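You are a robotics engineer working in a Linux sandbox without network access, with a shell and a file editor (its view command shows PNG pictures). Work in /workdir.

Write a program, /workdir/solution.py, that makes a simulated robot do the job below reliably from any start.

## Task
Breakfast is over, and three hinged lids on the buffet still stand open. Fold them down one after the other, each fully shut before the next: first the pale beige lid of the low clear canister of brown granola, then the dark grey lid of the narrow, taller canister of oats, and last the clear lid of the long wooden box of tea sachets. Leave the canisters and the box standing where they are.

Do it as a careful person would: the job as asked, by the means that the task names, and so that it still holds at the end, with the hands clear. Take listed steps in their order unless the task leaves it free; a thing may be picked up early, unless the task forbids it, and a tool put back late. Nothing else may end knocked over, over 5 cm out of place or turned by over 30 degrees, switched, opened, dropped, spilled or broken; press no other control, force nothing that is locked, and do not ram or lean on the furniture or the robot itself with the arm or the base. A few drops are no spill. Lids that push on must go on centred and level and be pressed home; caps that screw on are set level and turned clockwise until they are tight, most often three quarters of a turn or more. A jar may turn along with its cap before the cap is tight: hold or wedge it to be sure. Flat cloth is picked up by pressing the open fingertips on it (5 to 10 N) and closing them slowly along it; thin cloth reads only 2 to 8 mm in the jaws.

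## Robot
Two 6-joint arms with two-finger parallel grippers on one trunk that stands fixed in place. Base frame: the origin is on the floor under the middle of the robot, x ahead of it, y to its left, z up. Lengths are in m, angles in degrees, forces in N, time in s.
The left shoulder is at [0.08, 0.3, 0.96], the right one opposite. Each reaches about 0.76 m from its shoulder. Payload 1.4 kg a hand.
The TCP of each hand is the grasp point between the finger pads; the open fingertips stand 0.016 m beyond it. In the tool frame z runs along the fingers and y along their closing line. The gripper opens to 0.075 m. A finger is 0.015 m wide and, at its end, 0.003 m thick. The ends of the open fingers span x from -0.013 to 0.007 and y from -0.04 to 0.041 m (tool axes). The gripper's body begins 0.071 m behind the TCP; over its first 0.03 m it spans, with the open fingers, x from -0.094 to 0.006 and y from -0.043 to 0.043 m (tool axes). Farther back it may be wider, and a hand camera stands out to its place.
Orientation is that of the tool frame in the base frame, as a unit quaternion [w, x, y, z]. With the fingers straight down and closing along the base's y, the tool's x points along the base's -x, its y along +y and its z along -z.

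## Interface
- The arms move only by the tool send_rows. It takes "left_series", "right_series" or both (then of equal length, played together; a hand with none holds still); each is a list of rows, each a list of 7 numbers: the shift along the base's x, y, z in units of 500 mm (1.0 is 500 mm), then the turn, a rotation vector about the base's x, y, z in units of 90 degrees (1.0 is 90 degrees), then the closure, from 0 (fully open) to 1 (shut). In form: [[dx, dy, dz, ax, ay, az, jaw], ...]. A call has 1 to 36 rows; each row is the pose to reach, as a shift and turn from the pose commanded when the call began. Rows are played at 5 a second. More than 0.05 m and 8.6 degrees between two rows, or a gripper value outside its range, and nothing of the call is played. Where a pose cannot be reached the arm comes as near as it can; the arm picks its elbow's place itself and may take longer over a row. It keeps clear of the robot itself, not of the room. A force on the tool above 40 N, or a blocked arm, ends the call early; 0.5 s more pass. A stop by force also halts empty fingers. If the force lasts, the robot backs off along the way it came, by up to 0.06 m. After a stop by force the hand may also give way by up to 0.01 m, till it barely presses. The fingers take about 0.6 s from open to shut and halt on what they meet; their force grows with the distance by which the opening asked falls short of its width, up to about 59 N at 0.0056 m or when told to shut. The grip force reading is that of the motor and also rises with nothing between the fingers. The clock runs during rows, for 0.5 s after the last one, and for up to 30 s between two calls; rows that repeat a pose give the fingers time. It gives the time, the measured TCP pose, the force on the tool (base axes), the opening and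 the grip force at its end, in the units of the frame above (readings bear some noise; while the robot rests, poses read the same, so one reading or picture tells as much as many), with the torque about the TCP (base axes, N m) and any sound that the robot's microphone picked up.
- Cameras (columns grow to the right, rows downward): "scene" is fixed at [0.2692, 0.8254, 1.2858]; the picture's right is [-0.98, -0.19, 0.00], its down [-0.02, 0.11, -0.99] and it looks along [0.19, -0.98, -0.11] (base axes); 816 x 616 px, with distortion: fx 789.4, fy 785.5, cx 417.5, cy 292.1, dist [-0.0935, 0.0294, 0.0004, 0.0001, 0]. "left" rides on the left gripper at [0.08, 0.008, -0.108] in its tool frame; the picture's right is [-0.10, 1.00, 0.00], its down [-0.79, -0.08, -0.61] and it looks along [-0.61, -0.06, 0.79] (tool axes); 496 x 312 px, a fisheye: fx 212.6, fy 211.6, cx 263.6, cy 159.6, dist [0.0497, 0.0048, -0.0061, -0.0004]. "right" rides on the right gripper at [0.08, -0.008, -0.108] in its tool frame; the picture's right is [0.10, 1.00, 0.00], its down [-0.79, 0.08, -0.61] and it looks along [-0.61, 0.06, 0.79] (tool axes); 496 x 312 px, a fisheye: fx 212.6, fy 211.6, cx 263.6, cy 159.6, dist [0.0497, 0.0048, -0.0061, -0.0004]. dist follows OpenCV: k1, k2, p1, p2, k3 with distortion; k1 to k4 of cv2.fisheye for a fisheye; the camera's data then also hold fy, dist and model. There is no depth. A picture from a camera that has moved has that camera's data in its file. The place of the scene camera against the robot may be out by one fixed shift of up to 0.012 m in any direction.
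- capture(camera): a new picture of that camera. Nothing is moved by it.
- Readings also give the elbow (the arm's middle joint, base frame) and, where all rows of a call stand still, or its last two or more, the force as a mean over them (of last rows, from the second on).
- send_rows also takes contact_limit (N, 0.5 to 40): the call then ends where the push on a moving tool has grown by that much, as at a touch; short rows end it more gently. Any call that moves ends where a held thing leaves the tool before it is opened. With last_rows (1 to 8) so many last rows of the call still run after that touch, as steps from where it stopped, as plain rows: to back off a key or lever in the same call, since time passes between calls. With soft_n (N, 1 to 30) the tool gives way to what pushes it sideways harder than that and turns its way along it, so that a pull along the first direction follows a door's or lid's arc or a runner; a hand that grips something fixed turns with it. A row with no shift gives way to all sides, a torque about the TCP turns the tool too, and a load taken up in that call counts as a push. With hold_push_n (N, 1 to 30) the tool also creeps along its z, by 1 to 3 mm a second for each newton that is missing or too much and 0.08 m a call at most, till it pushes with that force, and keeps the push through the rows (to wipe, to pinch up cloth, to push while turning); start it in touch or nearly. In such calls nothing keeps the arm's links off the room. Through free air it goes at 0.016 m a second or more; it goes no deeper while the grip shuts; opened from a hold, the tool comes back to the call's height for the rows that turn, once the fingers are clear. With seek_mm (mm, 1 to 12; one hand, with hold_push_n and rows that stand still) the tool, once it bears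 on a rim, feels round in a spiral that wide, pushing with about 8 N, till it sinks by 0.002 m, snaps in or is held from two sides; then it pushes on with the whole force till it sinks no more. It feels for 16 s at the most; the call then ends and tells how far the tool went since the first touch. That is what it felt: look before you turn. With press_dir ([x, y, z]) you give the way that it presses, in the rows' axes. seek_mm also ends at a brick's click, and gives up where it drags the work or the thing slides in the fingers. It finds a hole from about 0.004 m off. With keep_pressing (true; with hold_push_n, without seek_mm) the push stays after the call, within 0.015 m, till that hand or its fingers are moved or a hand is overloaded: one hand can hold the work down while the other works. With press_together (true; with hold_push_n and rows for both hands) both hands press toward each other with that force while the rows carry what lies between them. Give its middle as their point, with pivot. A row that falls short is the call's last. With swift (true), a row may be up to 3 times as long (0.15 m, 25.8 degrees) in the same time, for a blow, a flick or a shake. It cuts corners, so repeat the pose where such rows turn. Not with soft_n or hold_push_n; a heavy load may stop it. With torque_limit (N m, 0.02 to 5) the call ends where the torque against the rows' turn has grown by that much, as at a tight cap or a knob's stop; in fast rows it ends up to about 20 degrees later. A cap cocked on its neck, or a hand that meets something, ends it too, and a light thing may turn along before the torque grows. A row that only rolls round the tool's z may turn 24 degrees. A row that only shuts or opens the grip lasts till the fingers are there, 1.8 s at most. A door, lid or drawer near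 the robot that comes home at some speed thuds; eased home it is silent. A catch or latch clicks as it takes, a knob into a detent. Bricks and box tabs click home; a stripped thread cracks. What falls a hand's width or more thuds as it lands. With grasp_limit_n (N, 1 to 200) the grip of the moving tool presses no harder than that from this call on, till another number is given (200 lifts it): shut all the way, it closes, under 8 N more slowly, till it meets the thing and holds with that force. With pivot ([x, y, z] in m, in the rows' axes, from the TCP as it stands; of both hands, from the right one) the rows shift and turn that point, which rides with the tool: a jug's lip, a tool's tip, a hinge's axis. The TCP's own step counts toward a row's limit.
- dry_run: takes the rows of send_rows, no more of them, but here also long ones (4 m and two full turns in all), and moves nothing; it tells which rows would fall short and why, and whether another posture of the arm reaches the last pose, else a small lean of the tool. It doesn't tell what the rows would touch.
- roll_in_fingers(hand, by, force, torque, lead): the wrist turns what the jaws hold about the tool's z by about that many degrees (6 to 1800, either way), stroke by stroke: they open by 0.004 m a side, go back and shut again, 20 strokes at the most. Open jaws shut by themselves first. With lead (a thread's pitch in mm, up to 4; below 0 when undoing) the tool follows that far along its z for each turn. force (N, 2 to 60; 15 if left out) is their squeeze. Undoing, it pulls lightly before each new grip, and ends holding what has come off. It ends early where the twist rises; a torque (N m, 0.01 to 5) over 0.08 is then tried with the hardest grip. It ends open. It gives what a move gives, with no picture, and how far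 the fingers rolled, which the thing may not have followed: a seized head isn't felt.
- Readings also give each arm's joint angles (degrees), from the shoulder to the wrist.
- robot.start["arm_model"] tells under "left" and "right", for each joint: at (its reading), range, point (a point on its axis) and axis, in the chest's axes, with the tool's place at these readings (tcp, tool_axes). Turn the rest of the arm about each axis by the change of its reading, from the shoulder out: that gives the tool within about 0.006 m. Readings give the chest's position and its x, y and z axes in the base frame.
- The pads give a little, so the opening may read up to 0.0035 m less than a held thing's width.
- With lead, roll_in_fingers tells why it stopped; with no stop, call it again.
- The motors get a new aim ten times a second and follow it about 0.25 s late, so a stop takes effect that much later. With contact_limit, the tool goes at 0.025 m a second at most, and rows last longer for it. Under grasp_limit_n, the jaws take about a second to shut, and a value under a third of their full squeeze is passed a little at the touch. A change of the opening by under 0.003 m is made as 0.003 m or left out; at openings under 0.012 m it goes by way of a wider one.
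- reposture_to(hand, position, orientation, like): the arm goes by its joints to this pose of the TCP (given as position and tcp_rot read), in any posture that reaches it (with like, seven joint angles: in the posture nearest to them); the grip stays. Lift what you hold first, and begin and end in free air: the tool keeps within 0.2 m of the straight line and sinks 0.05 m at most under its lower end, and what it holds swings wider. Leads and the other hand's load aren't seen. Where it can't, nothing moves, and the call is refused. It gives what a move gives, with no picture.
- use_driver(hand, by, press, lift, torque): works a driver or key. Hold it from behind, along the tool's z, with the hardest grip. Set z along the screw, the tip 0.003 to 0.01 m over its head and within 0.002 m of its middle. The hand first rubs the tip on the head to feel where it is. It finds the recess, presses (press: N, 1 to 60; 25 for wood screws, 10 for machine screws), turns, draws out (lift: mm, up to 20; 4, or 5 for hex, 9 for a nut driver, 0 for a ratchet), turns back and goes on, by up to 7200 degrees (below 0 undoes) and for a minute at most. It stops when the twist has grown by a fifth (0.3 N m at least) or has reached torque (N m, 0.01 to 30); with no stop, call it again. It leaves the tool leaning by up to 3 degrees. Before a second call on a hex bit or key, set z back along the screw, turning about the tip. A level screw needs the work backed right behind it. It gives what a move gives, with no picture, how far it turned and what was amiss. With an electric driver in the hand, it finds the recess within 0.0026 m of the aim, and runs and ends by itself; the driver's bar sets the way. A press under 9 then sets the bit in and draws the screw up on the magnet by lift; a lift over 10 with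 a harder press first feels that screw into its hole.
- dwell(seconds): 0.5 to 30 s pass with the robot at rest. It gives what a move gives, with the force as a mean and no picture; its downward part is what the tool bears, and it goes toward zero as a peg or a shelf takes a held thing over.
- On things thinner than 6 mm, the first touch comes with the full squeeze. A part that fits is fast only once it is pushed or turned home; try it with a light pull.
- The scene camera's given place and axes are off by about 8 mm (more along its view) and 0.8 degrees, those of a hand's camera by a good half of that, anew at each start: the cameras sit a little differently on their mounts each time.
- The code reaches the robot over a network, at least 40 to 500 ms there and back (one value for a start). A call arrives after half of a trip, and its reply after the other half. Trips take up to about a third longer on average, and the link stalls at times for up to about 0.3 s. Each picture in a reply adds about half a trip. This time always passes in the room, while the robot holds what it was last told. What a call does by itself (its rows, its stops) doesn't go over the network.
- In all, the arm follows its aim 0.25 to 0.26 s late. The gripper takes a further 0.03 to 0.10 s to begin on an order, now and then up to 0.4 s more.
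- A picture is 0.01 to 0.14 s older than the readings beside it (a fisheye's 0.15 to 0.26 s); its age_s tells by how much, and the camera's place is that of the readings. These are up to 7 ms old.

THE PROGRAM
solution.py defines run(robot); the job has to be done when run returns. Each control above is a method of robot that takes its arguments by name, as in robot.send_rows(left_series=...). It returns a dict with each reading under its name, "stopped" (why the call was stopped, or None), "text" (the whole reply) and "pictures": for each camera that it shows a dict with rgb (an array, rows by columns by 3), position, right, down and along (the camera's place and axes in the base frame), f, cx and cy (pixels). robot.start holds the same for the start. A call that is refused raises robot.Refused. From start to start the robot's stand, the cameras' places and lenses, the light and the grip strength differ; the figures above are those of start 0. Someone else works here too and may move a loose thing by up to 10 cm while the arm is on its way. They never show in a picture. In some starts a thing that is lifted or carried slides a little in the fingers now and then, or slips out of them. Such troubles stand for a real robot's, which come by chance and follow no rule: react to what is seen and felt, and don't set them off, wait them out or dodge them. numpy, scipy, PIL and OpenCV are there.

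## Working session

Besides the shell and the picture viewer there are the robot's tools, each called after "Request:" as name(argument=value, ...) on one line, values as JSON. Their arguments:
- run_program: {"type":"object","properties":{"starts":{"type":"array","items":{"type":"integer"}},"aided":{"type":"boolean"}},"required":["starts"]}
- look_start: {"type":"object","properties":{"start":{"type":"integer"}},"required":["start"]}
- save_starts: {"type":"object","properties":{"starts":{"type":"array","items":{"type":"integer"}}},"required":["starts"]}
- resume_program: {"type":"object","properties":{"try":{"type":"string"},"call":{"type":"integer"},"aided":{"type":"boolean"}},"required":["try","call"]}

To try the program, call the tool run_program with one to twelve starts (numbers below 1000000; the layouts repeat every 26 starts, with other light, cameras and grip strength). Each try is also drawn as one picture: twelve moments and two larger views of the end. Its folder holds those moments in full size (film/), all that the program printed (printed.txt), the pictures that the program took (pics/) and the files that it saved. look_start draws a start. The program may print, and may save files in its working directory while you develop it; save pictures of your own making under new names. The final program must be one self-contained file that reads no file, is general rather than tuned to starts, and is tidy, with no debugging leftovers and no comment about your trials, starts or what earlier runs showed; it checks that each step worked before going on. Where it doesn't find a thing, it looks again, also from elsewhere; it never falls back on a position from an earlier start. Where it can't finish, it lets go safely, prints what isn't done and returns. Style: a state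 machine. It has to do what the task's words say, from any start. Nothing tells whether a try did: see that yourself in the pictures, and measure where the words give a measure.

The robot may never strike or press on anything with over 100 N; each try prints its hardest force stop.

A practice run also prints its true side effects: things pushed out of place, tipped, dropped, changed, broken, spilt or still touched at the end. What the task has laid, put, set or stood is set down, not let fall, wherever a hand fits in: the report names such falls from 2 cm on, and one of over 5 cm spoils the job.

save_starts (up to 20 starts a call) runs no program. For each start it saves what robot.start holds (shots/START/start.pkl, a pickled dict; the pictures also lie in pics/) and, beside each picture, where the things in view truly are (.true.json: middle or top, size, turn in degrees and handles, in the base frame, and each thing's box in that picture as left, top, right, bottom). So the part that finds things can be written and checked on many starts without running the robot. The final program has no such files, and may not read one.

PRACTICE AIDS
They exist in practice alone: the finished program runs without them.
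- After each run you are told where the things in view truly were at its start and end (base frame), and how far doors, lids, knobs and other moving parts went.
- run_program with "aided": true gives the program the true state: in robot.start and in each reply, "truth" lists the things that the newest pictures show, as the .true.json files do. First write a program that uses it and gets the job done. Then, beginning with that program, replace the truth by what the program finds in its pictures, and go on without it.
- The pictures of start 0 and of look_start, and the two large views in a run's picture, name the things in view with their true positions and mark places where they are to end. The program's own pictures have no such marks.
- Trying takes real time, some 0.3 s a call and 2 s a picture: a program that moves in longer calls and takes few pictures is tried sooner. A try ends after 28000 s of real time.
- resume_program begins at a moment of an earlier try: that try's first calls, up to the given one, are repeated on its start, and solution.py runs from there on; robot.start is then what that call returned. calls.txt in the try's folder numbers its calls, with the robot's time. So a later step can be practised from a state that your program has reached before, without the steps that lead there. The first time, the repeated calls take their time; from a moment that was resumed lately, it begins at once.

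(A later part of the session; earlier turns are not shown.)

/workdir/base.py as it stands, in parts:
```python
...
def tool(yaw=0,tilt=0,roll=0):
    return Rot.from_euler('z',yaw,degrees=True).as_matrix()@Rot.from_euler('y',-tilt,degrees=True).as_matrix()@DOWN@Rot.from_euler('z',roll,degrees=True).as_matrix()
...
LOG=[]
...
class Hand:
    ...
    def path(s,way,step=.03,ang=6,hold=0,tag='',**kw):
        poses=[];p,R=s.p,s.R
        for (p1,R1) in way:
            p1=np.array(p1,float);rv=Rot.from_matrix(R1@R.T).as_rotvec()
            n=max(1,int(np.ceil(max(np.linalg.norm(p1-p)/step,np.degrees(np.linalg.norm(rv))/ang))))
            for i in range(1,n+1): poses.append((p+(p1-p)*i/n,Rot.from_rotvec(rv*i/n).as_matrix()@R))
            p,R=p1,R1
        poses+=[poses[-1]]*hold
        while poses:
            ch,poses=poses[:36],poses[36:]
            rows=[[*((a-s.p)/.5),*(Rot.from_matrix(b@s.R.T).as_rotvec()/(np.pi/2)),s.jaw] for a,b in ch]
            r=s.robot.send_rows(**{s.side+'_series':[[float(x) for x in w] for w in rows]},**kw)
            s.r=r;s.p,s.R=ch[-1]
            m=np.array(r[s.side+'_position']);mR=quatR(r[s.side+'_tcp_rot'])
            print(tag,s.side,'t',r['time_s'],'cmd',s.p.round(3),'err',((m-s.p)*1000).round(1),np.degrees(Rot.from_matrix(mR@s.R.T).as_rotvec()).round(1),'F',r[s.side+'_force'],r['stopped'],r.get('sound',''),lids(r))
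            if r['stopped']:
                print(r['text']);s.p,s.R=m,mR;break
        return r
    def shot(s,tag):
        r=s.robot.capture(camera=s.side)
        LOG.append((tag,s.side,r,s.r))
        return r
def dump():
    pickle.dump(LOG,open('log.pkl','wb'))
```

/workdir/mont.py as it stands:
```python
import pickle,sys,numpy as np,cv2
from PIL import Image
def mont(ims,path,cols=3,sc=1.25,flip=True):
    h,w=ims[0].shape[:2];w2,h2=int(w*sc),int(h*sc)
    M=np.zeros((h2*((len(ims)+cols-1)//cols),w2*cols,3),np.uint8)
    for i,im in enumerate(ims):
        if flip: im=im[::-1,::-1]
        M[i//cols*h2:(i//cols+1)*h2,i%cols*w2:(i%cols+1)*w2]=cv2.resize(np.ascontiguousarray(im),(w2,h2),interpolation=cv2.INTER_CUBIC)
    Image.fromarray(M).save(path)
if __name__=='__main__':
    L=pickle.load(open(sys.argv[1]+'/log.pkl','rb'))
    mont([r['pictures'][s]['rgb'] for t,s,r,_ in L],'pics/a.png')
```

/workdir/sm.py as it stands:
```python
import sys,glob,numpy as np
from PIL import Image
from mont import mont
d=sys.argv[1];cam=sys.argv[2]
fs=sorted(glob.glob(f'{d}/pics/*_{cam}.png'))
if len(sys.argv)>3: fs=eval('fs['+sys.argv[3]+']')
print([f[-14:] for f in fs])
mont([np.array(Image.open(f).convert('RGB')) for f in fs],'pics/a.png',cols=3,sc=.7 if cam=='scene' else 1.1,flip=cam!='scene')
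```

View /workdir/pics/a.png

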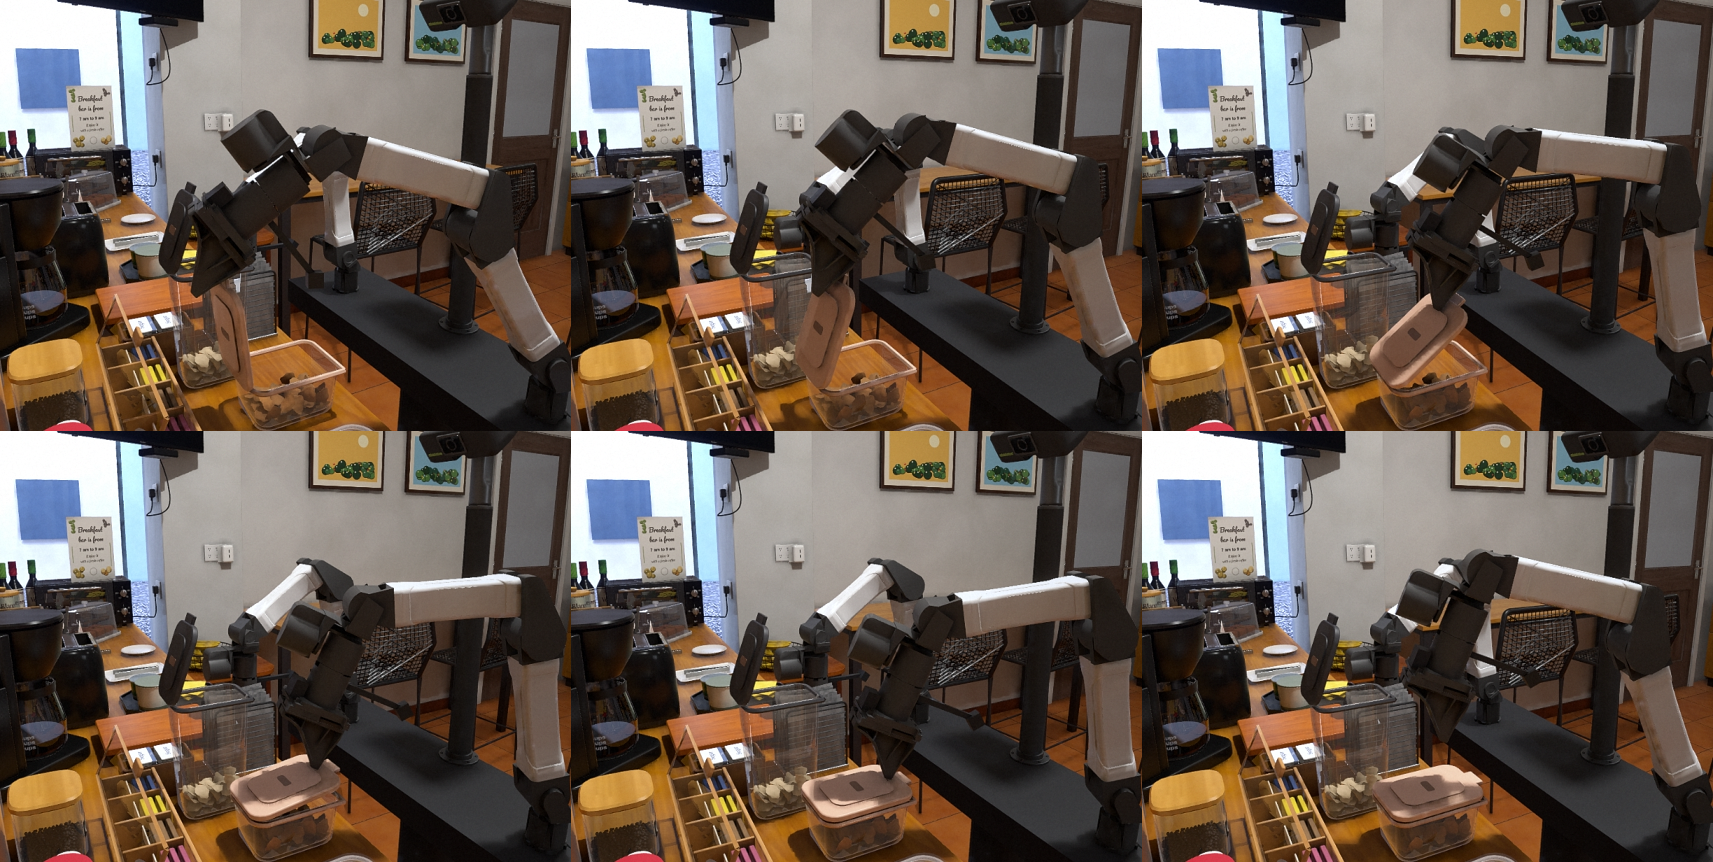

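```bash
cd /workdir; cat >> base.py <<'E'
def rodr(v):
    return cv2.Rodrigues(np.asarray(v,float))[0]
class Kin:
    def __init__(s, start, side):
        m=start['arm_model'][side];c=np.array(start['chest position'])
        ax=np.array(m['axis']);k=np.linalg.norm(ax,axis=1)>.5
        s.k=k;s.at=np.radians(m['at'])[k];s.rng=np.radians(m['range'])[k];s.pt=np.array(m['point'])[k]+c;s.ax=ax[k]/np.linalg.norm(ax[k],axis=1)[:,None]
        s.tcp=np.array(m['tcp'])+c;s.R=Rot.from_matrix(np.array(m['tool_axes']).T).as_matrix()
    def fk(s,q):
        R=np.eye(3);t=np.zeros(3);P=[];A=[]
        for i in range(6):
            P.append(R@s.pt[i]+t);A.append(R@s.ax[i])
            r=rodr(s.ax[i]*(q[i]-s.at[i]));t=t+R@(s.pt[i]-r@s.pt[i]);R=R@r
        return R@s.tcp+t,R@s.R,np.array(P),np.array(A)
    def ik(s,p,R,q=None):
        q=s.at.copy() if q is None else q.copy()
        lo,hi=s.rng.T;lo=lo+np.radians(2);hi=hi-np.radians(2);lo[2]=np.radians(24)
        for it in range(30):
            a,b,P,A=s.fk(q)
            e=np.r_[p-a,.2*cv2.Rodrigues(R@b.T)[0].ravel()]
            if np.linalg.norm(e)<3e-4: return q
            J=np.vstack([np.cross(A,a-P).T,.2*A.T])
            d=np.linalg.solve(J.T@J+1e-5*np.eye(6),J.T@e)
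            q=np.clip(q+d*min(1,.5/np.abs(d).max()),lo,hi)
        return None
E
cat > e3.py <<'E'
def find(r,n):
    for t in r['truth']:
        if t['name']==n: return t
def contact(H,P,Ln,th,a,dy,roll,d=.022,lift=0,mint=15):
    ar=np.radians(a);u=np.array([-np.cos(ar),0,np.sin(ar)]);n=np.array([np.sin(ar),0,np.cos(ar)])
    E=np.array(P)+Ln*u+th*n+[0,dy,lift]
    yaw=np.degrees(np.arctan2(E[1]-H.K.pt[0][1],E[0]-H.K.pt[0][0]))
    for t in np.arange(mint,100,1.):
        R=tool(yaw,t,roll);z=R[:,2]
        w=-u if z@n<0 else z
        under=R[:,0]*.007 if roll==0 else 0
        p=E+d*w-under-.016*z
        if H.K.ik(p,R) is not None: return p,R,t
    raise Exception('reach')
def close(robot,H,P,Ln,th,a0,dy,roll,angles,Lf):
    p,R,t=contact(H,P,Ln,th,a0+5,dy,roll,lift=.035)
    H.path([(p-R[:,2]*.1+[0,0,.01],R),(p,R)],hold=2,tag='pre')
    p,R,t=contact(H,P,Ln,th,a0+10,dy,roll)
    H.path([(p,R)],hold=2,tag='hook');H.shot('h');robot.capture(camera='scene')
    for a in angles:
        p,R,t=contact(H,P,np.interp(a,[15,50],[Lf,Ln]),th,a,dy,roll)
        r=H.path([(p,R)],step=.01,hold=2,tag=f'a={a} t={t}')
        print('     ',r[H.side+'_mean force'],[l for l in r['text'].split('\n') if 'heard' in l or 'reach' in l])
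        if a in (40,0): H.shot('h');robot.capture(camera='scene')
    p,R,t=contact(H,P,Ln,th,0,dy,roll,lift=.08)
    H.path([(p,R)],hold=2,tag='up');H.shot('h')
def run(robot):
    L=Hand(robot,'left');Rr=Hand(robot,'right')
    L.K=Kin(robot.start,'left');Rr.K=Kin(robot.start,'right')
    L.jaw=1;Rr.jaw=1
    L.path([((.28,.3,1.0),tool(0,5,0)),((.28,.25,1.10),tool(-12,25,0)),((.36,.22,1.18),tool(-15,45,0))],hold=2)
    close(robot,L,find(robot.start,'granola canister lid')['pivot'],.16,.008,95,0,0,[90,80,60,40,20,10,0,-4,-8,-12],.15)
    L.path([((.36,.22,1.18),tool(-15,45,0))],hold=2);L.shot('v')
    Rr.path([((.28,-.3,1.0),tool(0,5,0)),((.28,-.25,1.15),tool(25,38,0)),((.36,-.18,1.25),tool(25,55,0))],hold=2);Rr.shot('r1')
    close(robot,Rr,find(robot.start,'oats canister lid')['pivot'],.14,.008,70,0,0,[70,60,50,40,30,20,10,0,-4,-8,-12],.128)
    Rr.path([((.36,-.18,1.25),tool(25,55,0))],hold=2);Rr.shot('r1')
    close(robot,L,find(robot.start,'tea box lid')['pivot'],.097,.004,65,.11,0,[65,55,40,30,20,10,0,-5,-10],.1)
    L.path([((.36,.22,1.18),tool(-15,45,0))],hold=2);L.shot('v')
    dump()
E
cat base.py e3.py > solution.py
```

```text
(no output)
```

Request:
run_program(starts=[10], aided=true)

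```text
start 10: the program ran to its end; ended at 103 s after 69 calls; force stops 0; side effects: none; picture: runs/006_start10/film.png
truly, at the start (base frame, m): granola canister lid middle [0.595, 0.08, 1.051], turned to 95.0 degrees (shut 0.0, open 150.0); oats canister lid middle [0.625, -0.06, 1.165], turned to 70.0 degrees (shut 0.0, open 150.0); tea box lid middle [0.742, 0.075, 1.022], turned to 65.0 degrees (shut 0.0, open 100.0); napkin wad middle [0.484, -0.194, 0.983], turned -90.0 degrees; napkin holder middle [0.484, -0.168, 0.97], turned -90.0 degrees; napkin wad middle [0.484, -0.177, 0.98], turned -90.0 degrees; napkin wad middle [0.484, -0.159, 0.977], turned -90.0 degrees; napkin wad middle [0.484, -0.142, 0.974], turned -90.0 degrees; pineapple slice middle [0.559, 0.356, 0.913], turned -93.0 degrees; pineapple slice middle [0.564, 0.346, 0.932], turned 95.0 degrees; pineapple slice middle [0.553, 0.446, 0.951], turned -89.0 degrees; pineapple slice middle [0.555, 0.457, 0.913], turned -88.0 degrees; granola canister middle [0.51, 0.08, 0.938], turned -90.0 degrees; pineapple slice middle [0.56, 0.458, 0.932], turned -85.0 degrees; serving board middle [0.603, -0.359, 0.92], turned -90.0 degrees; pineapple slice middle [0.613, 0.345, 0.913], turned -92.0 degrees
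truly, at the end (base frame, m): granola canister lid middle [0.508, 0.08, 0.981], turned to -0.0 degrees (shut 0.0, open 150.0); oats canister lid middle [0.578, -0.06, 1.11], turned to 2.5 degrees (shut 0.0, open 150.0); tea box lid middle [0.714, 0.075, 0.982], turned to 2.6 degrees (shut 0.0, open 100.0); napkin wad middle [0.484, -0.194, 0.983], turned -90.0 degrees; napkin wad middle [0.484, -0.177, 0.98], turned -90.0 degrees; napkin wad middle [0.484, -0.159, 0.977], turned -90.0 degrees; napkin wad middle [0.484, -0.142, 0.974], turned -90.0 degrees; granola canister middle [0.51, 0.08, 0.938], turned -90.0 degrees; napkin holder middle [0.484, -0.168, 0.97], turned -90.0 degrees; pineapple slice middle [0.564, 0.346, 0.932], turned 95.0 degrees; pineapple slice middle [0.559, 0.356, 0.913], turned -93.0 degrees; oats canister middle [0.58, -0.06, 1.001], turned -90.0 degrees; pineapple slice middle [0.611, 0.343, 0.951], turned -90.0 degrees; pineapple slice middle [0.553, 0.446, 0.951], turned -89.0 degrees; pineapple slice middle [0.618, 0.344, 0.932], turned 98.0 degrees; pineapple slice middle [0.613, 0.345, 0.913], turned -92.0 degrees
truly, parts that move: granola canister lid turns from 0 (shut) to 150 (open) degrees: 95 at the start, -0 to 95 on the way, -0 at the end; oats canister lid turns from 0 (shut) to 150 (open) degrees: 70 at the start, 2.1 to 70 on the way, 2.5 at the end; tea box lid turns from 0 (shut) to 100 (open) degrees: 65 at the start, 2.4 to 65 on the way, 2.6 at the end
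.9  3.1 30.7] [ 2.9 -5.7 -0.2] F [-3.5, -2.2, 0.9] None  gran=-0.0 oats=2.2 tea =65.0
      [-3.3, -2.06, 0.65] []
up right t 69.5 cmd [ 0.516 -0.065  1.204] err [ 2.  -0.5 -4.5] [-0.4  0.5 -0.2] F [-2.1, -1.1, -2.7] None  gran=-0.0 oats=2.5 tea =65.0 can=[0.51, 0.08, 0.938] -90.0 0
 right t 72.5 cmd [ 0.36 -0.18  1.25] err [ 3.6  0.1 -0.3] [-0.1  0.1 -0.2] F [0.5, 1.3, 0.8] None  gran=-0.0 oats=2.5 tea =65.0 can=[0.51, 0.08, 0.938] -90.0 0
pre left t 77.0 cmd [0.739 0.183 1.112] err [-2.6 -2.3  7.5] [-0.2 -0.9 -0.2] F [-6.4, 0.8, -1.6] None  gran=-0.0 oats=2.5 tea =65.0
hook left t 78.9 cmd [0.747 0.183 1.079] err [-1.3 -2.1  2.8] [ 0.  -0.1 -0.1] F [-13.2, 1.9, -4.1] None  gran=-0.0 oats=2.5 tea =65.0
a=65 t=69.0 left t 81.4 cmd [0.732 0.183 1.073] err [ 2.4 -0.8 -3.7] [-0.1 -0.3 -0.2] F [7.4, -2.6, 2.0] None  gran=-0.0 oats=2.5 tea =64.1
      [9.39, -2.01, 2.28] []
a=55 t=65.0 left t 83.1 cmd [0.717 0.183 1.065] err [ 3.8 -1.1  0.6] [-0.3 -1.  -0.1] F [7.7, -1.4, 1.8] None  gran=-0.0 oats=2.5 tea =57.4
      [9.41, -1.76, 2.77] []
a=40 t=58.0 left t 85.1 cmd [0.697 0.182 1.048] err [2.1 1.3 4. ] [-0.2 -0.5  0.1] F [1.5, 0.1, 1.5] None  gran=-0.0 oats=2.5 tea =42.5
      [-1.68, 0.6, -0.2] []
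a=30 t=55.0 left t 87.4 cmd [0.688 0.186 1.036] err [ 2.4  0.7 -9.5] [0.1 0.7 0.4] F [7.0, -1.8, 1.8] None  gran=-0.0 oats=2.5 tea =22.8
      [10.86, -1.69, 2.81] []
a=20 t=52.0 left t 89.1 cmd [0.681 0.186 1.025] err [ 1.1  1.1 -1.2] [ 0.  -0.3  0.2] F [4.1, -0.4, 0.3] None  gran=-0.0 oats=2.5 tea =19.1
      [3.77, -0.34, 1.33] []
a=10 t=50.0 left t 90.9 cmd [0.677 0.185 1.012] err [ 0.   1.5 -4.8] [0.1 0.5 0.1] F [13.8, -2.6, 3.6] None  gran=-0.0 oats=2.5 tea =5.7
      [9.75, -1.24, 3.16] []
a=0 t=48.0 left t 92.5 cmd [0.676 0.185 0.999] err [0.1 0.9 4.3] [-0.1 -0.6  0.2] F [2.2, 0.6, 1.5] None  gran=-0.0 oats=2.5 tea =3.5
      [2.98, -0.38, 1.78] []
a=-5 t=48.0 left t 94.7 cmd [0.676 0.185 0.992] err [6.1 0.  8.9] [-0.4 -2.3  0.1] F [7.4, -0.8, 3.9] None  gran=-0.0 oats=2.5 tea =2.4
      [9.37, -1.38, 4.25] []
a=-10 t=47.0 left t 96.2 cmd [0.677 0.185 0.985] err [ 2.6  0.6 15.4] [-0.4 -2.3  0.2] F [-7.1, 1.3, -0.6] None  gran=-0.0 oats=2.5 tea =2.5
      [-9.06, 1.96, -1.8] []
up left t 98.3 cmd [0.676 0.186 1.077] err [ 0.1  2.1 -9.7] [0.1 1.1 0.1] F [0.0, 0.5, -1.0] None  gran=-0.0 oats=2.5 tea =2.6
 left t 102.2 cmd [0.36 0.22 1.18] err [ 5.7 -2.2 -3.7] [ 0.1  0.3 -0.3] F [0.1, 0.4, -3.2] None  gran=-0.0 oats=2.5 tea =2.6 can=[0.51, 0.08, 0.938] -90.0 0
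```

```bash
cd /workdir; sed -e 's/can=.*//' runs/006_start10/printed.txt | paste -s | sed -e 's/\t      \[/ [/g' | tr '\t' '\n' | cut -c1-190 | head -32; python3 sm.py runs/006_start10 scene 4:10
```

```text
 left t 3.5 cmd [0.36 0.22 1.18] err [-1.4 -1.2 -1.2] [-0.2  0.7  0.4] F [-2.4, 1.1, -3.1] None  gran=95.0 oats=70.0 tea =65.0 
pre left t 7.4 cmd [0.626 0.077 1.171] err [0.2 0.1 6.6] [-0.6 -0.8  0.5] F [-1.5, 0.0, 0.3] None  gran=95.0 oats=70.0 tea =65.0
hook left t 9.2 cmd [0.64  0.077 1.132] err [-4.9 -2.3  4.5] [-0.2 -0.1  0.3] F [2.3, -1.8, 2.3] None  gran=95.0 oats=70.0 tea =65.0
a=90 t=59.0 left t 12.4 cmd [0.599 0.077 1.139] err [ 3.6 -0.8 -2.9] [-0.3 -0.4  0.1] F [-1.3, 0.9, -1.8] None  gran=85.6 oats=70.0 tea =65.0  [2.33, -0.07, -0.16] []
a=80 t=54.0 left t 14.3 cmd [0.571 0.076 1.137] err [ 4.3  1.3 -3. ] [-0.2 -0.4  0.2] F [2.4, -0.5, -0.6] None  gran=77.3 oats=70.0 tea =65.0  [1.45, -0.05, -0.17] []
a=60 t=43.0 left t 16.8 cmd [0.518 0.076 1.119] err [ 0.9  0.1 -0.8] [ 0.  -0.1  0.1] F [2.9, -1.0, 1.3] None  gran=58.0 oats=70.0 tea =65.0  [0.43, 0.44, -0.88] []
a=40 t=31.0 left t 19.1 cmd [0.483 0.081 1.086] err [2.  2.2 0.1] [-0.   0.   0.3] F [2.0, 0.3, 1.4] None  gran=39.0 oats=70.0 tea =65.0  [2.0, -0.32, 1.1] []
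a=20 t=22.0 left t 22.0 cmd [0.465 0.08  1.045] err [ 0.9  2.4 -1.7] [0.2 0.1 0.4] F [4.1, -2.7, 3.8] None  gran=17.9 oats=70.0 tea =65.0  [5.64, -2.49, 3.55] []
a=10 t=18.0 left t 23.8 cmd [0.46  0.079 1.023] err [0.1 2.1 3.4] [-0.2 -0.4  0.3] F [-0.5, -0.1, 0.9] None  gran=10.2 oats=70.0 tea =65.0  [-0.77, 0.93, 0.12] []
a=0 t=15.0 left t 25.6 cmd [0.457 0.079 1.001] err [1.3 1.8 7.7] [-0.5 -1.   0.4] F [3.8, -1.0, 4.2] None  gran=2.2 oats=70.0 tea =65.0  [3.21, -0.6, 4.73] []
a=-4 t=15.0 left t 27.6 cmd [0.457 0.079 0.992] err [ 1.1  1.7 15.7] [-0.8 -1.7  0.4] F [4.6, -1.4, 7.2] None  gran=2.0 oats=70.0 tea =65.0  [5.93, -2.54, 8.82] []
a=-8 t=15.0 left t 28.9 cmd [0.457 0.079 0.983] err [ 0.4  1.6 23.7] [-1.1 -2.6  0.4] F [2.8, -0.7, 9.0] None  gran=1.7 oats=70.0 tea =65.0  [4.62, -1.53, 10.08] []
a=-12 t=15.0 left t 30.2 cmd [0.458 0.079 0.974] err [-0.8  1.5 28.3] [-1.1 -3.   0.3] F [3.1, -0.5, 11.4] None  gran=-0.0 oats=70.0 tea =65.0  [4.1, -1.62, 12.44] ['heard: click']
up left t 32.3 cmd [0.445 0.08  1.081] err [ 0.4  1.  -0.6] [0.4 0.2 0.2] F [7.4, -3.3, 4.3] None  gran=-0.0 oats=70.0 tea =65.0 
 left t 35.2 cmd [0.36 0.22 1.18] err [ 0.9  2.9 -0.2] [ 0.4  0.2 -0. ] F [0.7, -0.9, 1.7] None  gran=-0.0 oats=70.0 tea =65.0 
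 right t 40.0 cmd [ 0.36 -0.18  1.25] err [-1.  -0.8 -2.1] [-0.3  0.2  0.4] F [-1.7, -1.6, -3.6] None  gran=-0.0 oats=70.0 tea =65.0 
pre right t 44.0 cmd [ 0.62  -0.058  1.281] err [-2.6 -0.8  3. ] [ 0.1 -0.7 -0.1] F [-5.1, -1.9, -4.8] None  gran=-0.0 oats=70.0 tea =65.0 
hook right t 45.8 cmd [ 0.633 -0.057  1.248] err [-0.9  2.9  0. ] [-0.1 -0.2  0.2] F [-4.6, -1.5, -4.5] None  gran=-0.0 oats=68.3 tea =65.0
a=70 t=79.0 right t 48.5 cmd [ 0.609 -0.057  1.242] err [ 4.8  1.1 -1.4] [ 0.1 -0.3 -0.1] F [-2.1, -1.3, -2.2] None  gran=-0.0 oats=63.7 tea =65.0 [-1.59, -1.77, -2.67] []
a=60 t=74.0 right t 50.5 cmd [ 0.587 -0.057  1.232] err [ 4.6  0.2 -6.4] [-0.1  0.1 -0.1] F [0.5, 0.2, -0.8] None  gran=-0.0 oats=53.3 tea =65.0 [1.2, -0.23, -0.17] []
a=50 t=69.0 right t 52.5 cmd [ 0.566 -0.056  1.219] err [ 2.   0.7 -1.2] [ 0. -0.  0.] F [3.9, 1.2, 1.7] None  gran=-0.0 oats=46.2 tea =65.0 [3.16, 0.56, 2.04] []
a=40 t=63.0 right t 54.5 cmd [ 0.551 -0.056  1.199] err [ 2.3 -0.9 -4.6] [-0.1  0.3 -0.1] F [-4.9, -2.2, -6.7] None  gran=-0.0 oats=35.9 tea =65.0 [3.46, 1.16, 2.62] []
a=30 t=58.0 right t 57.1 cmd [ 0.542 -0.064  1.179] err [-0.7  1.4  4. ] [ 0.3 -0.3 -0.3] F [-4.0, -1.7, -2.6] None  gran=-0.0 oats=26.5 tea =65.0 [-5.58, -1.89, -4.93] []
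a=20 t=54.0 right t 58.9 cmd [ 0.537 -0.064  1.161] err [-0.2 -0.   3.1] [ 0.4 -0.6 -0.4] F [1.7, 0.4, 2.8] None  gran=-0.0 oats=17.5 tea =65.0 [2.25, 1.77, 2.79] []
a=10 t=50.0 right t 60.5 cmd [ 0.533 -0.064  1.144] err [-0.6 -0.4  6.2] [ 0.7 -0.9 -0.2] F [-1.3, -0.3, 0.9] None  gran=-0.0 oats=9.6 tea =65.0 [-0.76, -1.1, -0.33] []
a=0 t=47.0 right t 62.3 cmd [ 0.531 -0.063  1.126] err [ 2.9  0.5 10.4] [ 1.1 -1.8 -0.1] F [-4.9, -2.7, -3.2] None  gran=-0.0 oats=2.4 tea =65.0 [0.41, -0.57, 0.88] []
a=-4 t=46.0 right t 64.5 cmd [ 0.531 -0.063  1.119] err [ 5.6  1.9 17.5] [ 1.8 -3.  -0.2] F [3.8, 2.1, 5.7] None  gran=-0.0 oats=2.3 tea =65.0 [0.23, -0.39, 1.8] []
a=-8 t=45.0 right t 66.0 cmd [ 0.531 -0.063  1.111] err [ 8.3  3.4 23.7] [ 2.5 -4.7 -0.1] F [1.4, -0.3, 4.4] None  gran=-0.0 oats=2.1 tea =65.0 [2.77, 0.92, 4.5] []
a=-12 t=44.0 right t 67.4 cmd [ 0.532 -0.063  1.104] err [ 7.9  3.1 30.7] [ 2.9 -5.7 -0.2] F [-3.5, -2.2, 0.9] None  gran=-0.0 oats=2.2 tea =65.0 [-3.3, -2.06, 0.65] []
up right t 69.5 cmd [ 0.516 -0.065  1.204] err [ 2.  -0.5 -4.5] [-0.4  0.5 -0.2] F [-2.1, -1.1, -2.7] None  gran=-0.0 oats=2.5 tea =65.0 
 right t 72.5 cmd [ 0.36 -0.18  1.25] err [ 3.6  0.1 -0.3] [-0.1  0.1 -0.2] F [0.5, 1.3, 0.8] None  gran=-0.0 oats=2.5 tea =65.0 
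pre left t 77.0 cmd [0.739 0.183 1.112] err [-2.6 -2.3  7.5] [-0.2 -0.9 -0.2] F [-6.4, 0.8, -1.6] None  gran=-0.0 oats=2.5 tea =65.0
['/035_scene.png', '/042_scene.png', '/049_scene.png', '/062_scene.png', '/068_scene.png', '/075_scene.png']
```

View /workdir/pics/a.png

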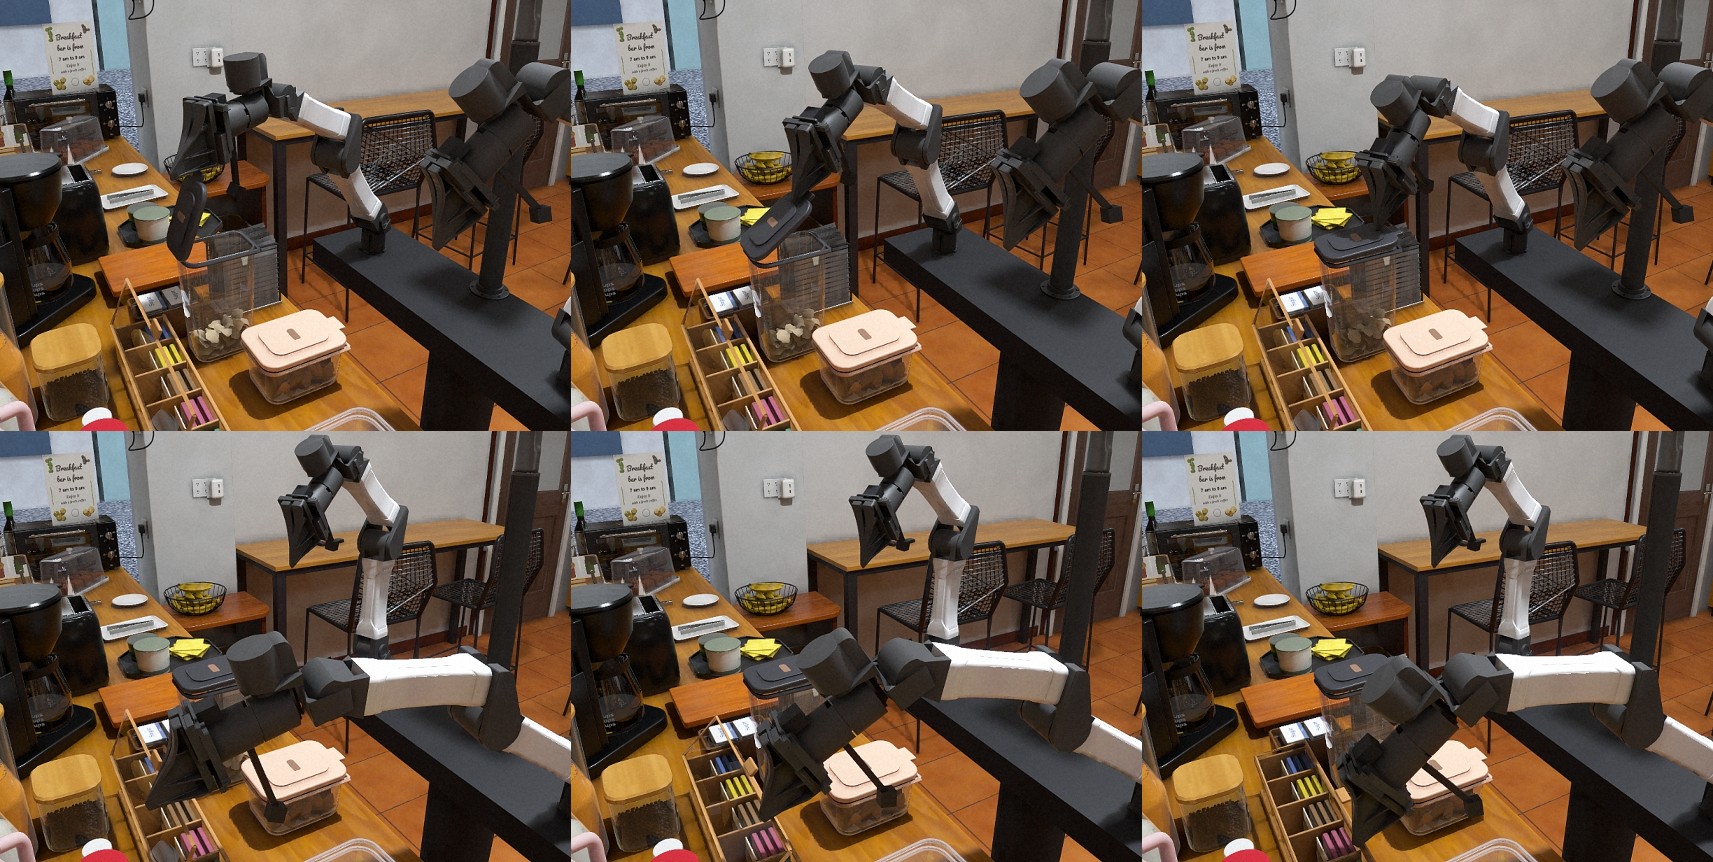

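```bash
cd /workdir; python3 - <<'E'
s=open('base.py').read()
s=s.replace("s.r=r;s.p,s.R=ch[-1]\n","s.r=r;s.p,s.R=ch[-1];ALL.append((tag,s.side,s.p.copy(),s.R.copy(),{k:v for k,v in r.items() if k!='pictures'}))\n")
s=s.replace("LOG=[]","LOG=[];ALL=[]").replace("    pickle.dump(LOG,open('log.pkl','wb'))","    pickle.dump(LOG,open('log.pkl','wb'));pickle.dump(ALL,open('all.pkl','wb'))")
open('base.py','w').write(s)
s=open('e3.py').read()
s=s.replace("""    p,R,t=contact(H,P,Ln,th,0,dy,roll,lift=.08)
""","""    q0=np.radians(H.r[H.side+'_joint angles'])[H.K.k]
    a,b,PP,A=H.K.fk(q0);tip=a+b[:,2]*.016
    off=np.array(H.r[H.side+'_position'])-a
    Jv=np.cross(A,tip-PP)
    KP=np.array([80,80,80,10,10,10.])
    fs=[]
    for F in [3,6,9,12,15,18,21,24,27]:
        p,R=H.K.fk(q0+Jv@np.array([0,0,-F])/KP)[:2];fs.append((p+off,R))
        r=H.path([(p+off,R)],step=.01,hold=2,tag=f'F={F}')
        print('     ',r[H.side+'_mean force'],((np.array(r[H.side+'_position'])-a-off)*1000).round(1),[l for l in r['text'].split('\\n') if 'heard' in l or 'reach' in l])
        if r['stopped']: break
    H.shot('h');robot.capture(camera='scene')
    H.path(fs[::-1]+[(a+off,b)],tag='release')
    p,R,t=contact(H,P,Ln,th,0,dy,roll,lift=.08)
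""")
s=s.replace("[90,80,60,40,20,10,0,-4,-8,-12]","[80,60,40,20,10,-2]").replace("[70,60,50,40,30,20,10,0,-4,-8,-12]","[60,45,30,15,-2]").replace("[65,55,40,30,20,10,0,-5,-10]","[55,40,25,10,-4]")
s=s.replace("        if a in (40,0): H.shot('h');robot.capture(camera='scene')\n","")
open('e4.py','w').write(s)
E
cat base.py e4.py > solution.py
```

```text
(no output)
```

Request:
run_program(starts=[10], aided=true)

```text
start 10: the program crashed; ended at 78 s after 46 calls; force stops 0; side effects: oats canister lid is still touched; picture: runs/007_start10/film.png
truly, at the start (base frame, m): granola canister lid middle [0.595, 0.08, 1.051], turned to 95.0 degrees (shut 0.0, open 150.0); oats canister lid middle [0.625, -0.06, 1.165], turned to 70.0 degrees (shut 0.0, open 150.0); tea box lid middle [0.742, 0.075, 1.022], turned to 65.0 degrees (shut 0.0, open 100.0); napkin wad middle [0.484, -0.194, 0.983], turned -90.0 degrees; napkin holder middle [0.484, -0.168, 0.97], turned -90.0 degrees; napkin wad middle [0.484, -0.177, 0.98], turned -90.0 degrees; napkin wad middle [0.484, -0.159, 0.977], turned -90.0 degrees; napkin wad middle [0.484, -0.142, 0.974], turned -90.0 degrees; pineapple slice middle [0.559, 0.356, 0.913], turned -93.0 degrees; pineapple slice middle [0.564, 0.346, 0.932], turned 95.0 degrees; pineapple slice middle [0.553, 0.446, 0.951], turned -89.0 degrees; pineapple slice middle [0.555, 0.457, 0.913], turned -88.0 degrees; granola canister middle [0.51, 0.08, 0.938], turned -90.0 degrees; pineapple slice middle [0.56, 0.458, 0.932], turned -85.0 degrees; serving board middle [0.603, -0.359, 0.92], turned -90.0 degrees; pineapple slice middle [0.613, 0.345, 0.913], turned -92.0 degrees
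truly, at the end (base frame, m): granola canister lid middle [0.508, 0.08, 0.981], turned to -0.0 degrees (shut 0.0, open 150.0); oats canister lid middle [0.578, -0.06, 1.107], turned to -0.0 degrees (shut 0.0, open 150.0); tea box lid middle [0.742, 0.075, 1.022], turned to 65.0 degrees (shut 0.0, open 100.0); oats canister middle [0.58, -0.06, 1.001], turned -90.0 degrees; napkin wad middle [0.484, -0.142, 0.974], turned -90.0 degrees; napkin wad middle [0.484, -0.159, 0.977], turned -90.0 degrees; napkin wad middle [0.484, -0.177, 0.98], turned -90.0 degrees; napkin wad middle [0.484, -0.194, 0.983], turned -90.0 degrees; sugar sachet middle [0.629, -0.149, 0.972], turned -89.0 degrees; sugar sachet middle [0.629, -0.149, 0.967], turned -90.0 degrees; sugar sachet middle [0.629, -0.149, 0.962], turned -89.0 degrees; napkin holder middle [0.484, -0.168, 0.97], turned -90.0 degrees; sugar sachet middle [0.629, -0.149, 0.957], turned -89.0 degrees; sugar sachet middle [0.675, -0.149, 0.972], turned -91.0 degrees; sugar sachet middle [0.675, -0.149, 0.967], turned -91.0 degrees; tea sachet middle [0.68, -0.06, 0.936], turned -91.0 degrees
truly, parts that move: granola canister lid turns from 0 (shut) to 150 (open) degrees: 95 at the start, -0 to 95 on the way, -0 at the end; oats canister lid turns from 0 (shut) to 150 (open) degrees: 70 at the start, -0 to 70 on the way, -0 at the end; tea box lid turns from 0 (shut) to 100 (open) degrees: 65 at the start, 65 to 65 on the way, 65 at the end
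.1] None  gran=-0.0 oats=10.7 tea =65.0
      [-1.92, -1.45, -2.03] []
a=-2 t=46.0 right t 66.0 cmd [ 0.531 -0.063  1.122] err [ 3.4 -1.1 14.1] [ 1.2 -2.2 -0.5] F [1.6, 1.1, 2.6] None  gran=-0.0 oats=2.4 tea =65.0
      [-0.01, -0.32, 1.69] []
F=3 right t 67.3 cmd [ 0.528 -0.067  1.115] err [ 5.7  2.1 20.8] [ 1.9 -3.8 -0.1] F [0.8, 0.3, 3.4] None  gran=-0.0 oats=2.2 tea =65.0
      [-0.39, -0.06, 2.54] [-0.5 -1.  -0.5] []
F=6 right t 69.1 cmd [ 0.521 -0.071  1.095] err [14.1  6.5 39.2] [ 4.  -8.1 -0. ] F [1.4, 0.7, 6.8] None  gran=-0.0 oats=1.9 tea =65.0
      [1.76, 0.97, 6.66] [ 0.7 -0.3 -2.3] []
F=9 right t 70.8 cmd [ 0.513 -0.075  1.076] err [20.   9.7 54.1] [  5.4 -11.1  -0. ] F [-0.1, -1.2, 7.6] None  gran=-0.0 oats=-0.0 tea =65.0
      [-2.0, -1.42, 5.96] [-1.5 -1.2 -6.5] ['heard: click']
F=12 right t 72.6 cmd [ 0.504 -0.08   1.058] err [28.2 14.3 70.1] [  7.4 -14.9   0.1] F [-2.1, -1.3, 9.4] None  gran=-0.0 oats=-0.0 tea =65.0
      [-1.76, -1.64, 8.32] [-2.4 -1.1 -8.2] []
F=15 right t 74.1 cmd [ 0.494 -0.084  1.042] err [35.7 18.  85.8] [  9.2 -18.7   0. ] F [-3.6, -3.1, 10.2] None  gran=-0.0 oats=-0.0 tea =65.0
      [-4.05, -2.0, 9.82] [-4.6 -2.3 -9. ] []
F=18 right t 75.7 cmd [ 0.484 -0.09   1.027] err [45.1 22.6 97.6] [ 11.3 -22.5   0. ] F [-2.7, -0.8, 13.6] None  gran=-0.0 oats=-0.0 tea =65.0
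      [-2.81, -1.5, 13.41] [ -5.7  -2.9 -12.3] []
F=21 right t 77.2 cmd [ 0.473 -0.095  1.013] err [ 53.8  27.2 110.1] [ 13.1 -26.1   0.1] F [-6.4, -2.9, 13.6] None  gran=-0.0 oats=-0.0 tea =65.0
      [-5.94, -2.84, 13.72] [ -7.9  -3.8 -13.5] []
F=24 right t 78.3 cmd [ 0.461 -0.101  1.001] err [ 65.3  33.1 121.2] [ 15.2 -30.3   0.1] F [-5.6, -2.9, 16.6] None  gran=-0.0 oats=-0.0 tea =65.0
Traceback (most recent call last):
  File "solution.py", line 116, in run
    close(robot,Rr,find(robot.start,'oats canister lid')['pivot'],.14,.008,70,0,0,[60,45,30,15,-2],.128)
    ~~~~~^^^^^^^^^^^^^^^^^^^^^^^^^^^^^^^^^^^^^^^^^^^^^^^^^^^^^^^^^^^^^^^^^^^^^^^^^^^^^^^^^^^^^^^^^^^^^^^
  File "solution.py", line 102, in close
    print('     ',r[H.side+'_mean force'],((np.array(r[H.side+'_position'])-a-off)*1000).round(1),[l for l in r['text'].split('\n') if 'heard' in l or 'reach' in l])
                  ~^^^^^^^^^^^^^^^^^^^^^^
KeyError: 'right_mean force'
```

```bash
cd /workdir; python3 - <<'E'
import pickle
from mont import mont
L=pickle.load(open('runs/006_start10/log.pkl','rb'))
print([(t,s) for t,s,r,m in L])
mont([L[i][2]['pictures'][L[i][1]]['rgb'] for i in (0,3,4,5,6,9,10,11,15)],'pics/a.png',sc=1.2)
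N=set()
for t,s,r,m in L:
    for x in r['truth']: N.add(x['name'])
print(N)
E
```

```text
[('h', 'left'), ('h', 'left'), ('h', 'left'), ('h', 'left'), ('v', 'left'), ('r1', 'right'), ('h', 'right'), ('h', 'right'), ('h', 'right'), ('h', 'right'), ('r1', 'right'), ('h', 'left'), ('h', 'left'), ('h', 'left'), ('h', 'left'), ('v', 'left')]
{'granola canister', 'cinnamon jar', 'granola canister lid', 'napkin holder', 'serving board', 'creamer jar', 'lid', 'tea sachet', 'cheese slice', 'pineapple slice', 'sugar sachet', 'tea box', 'napkin wad', 'oats canister lid', 'oats canister', 'ground coffee jar lid', 'tea box lid', 'tea bag'}
```

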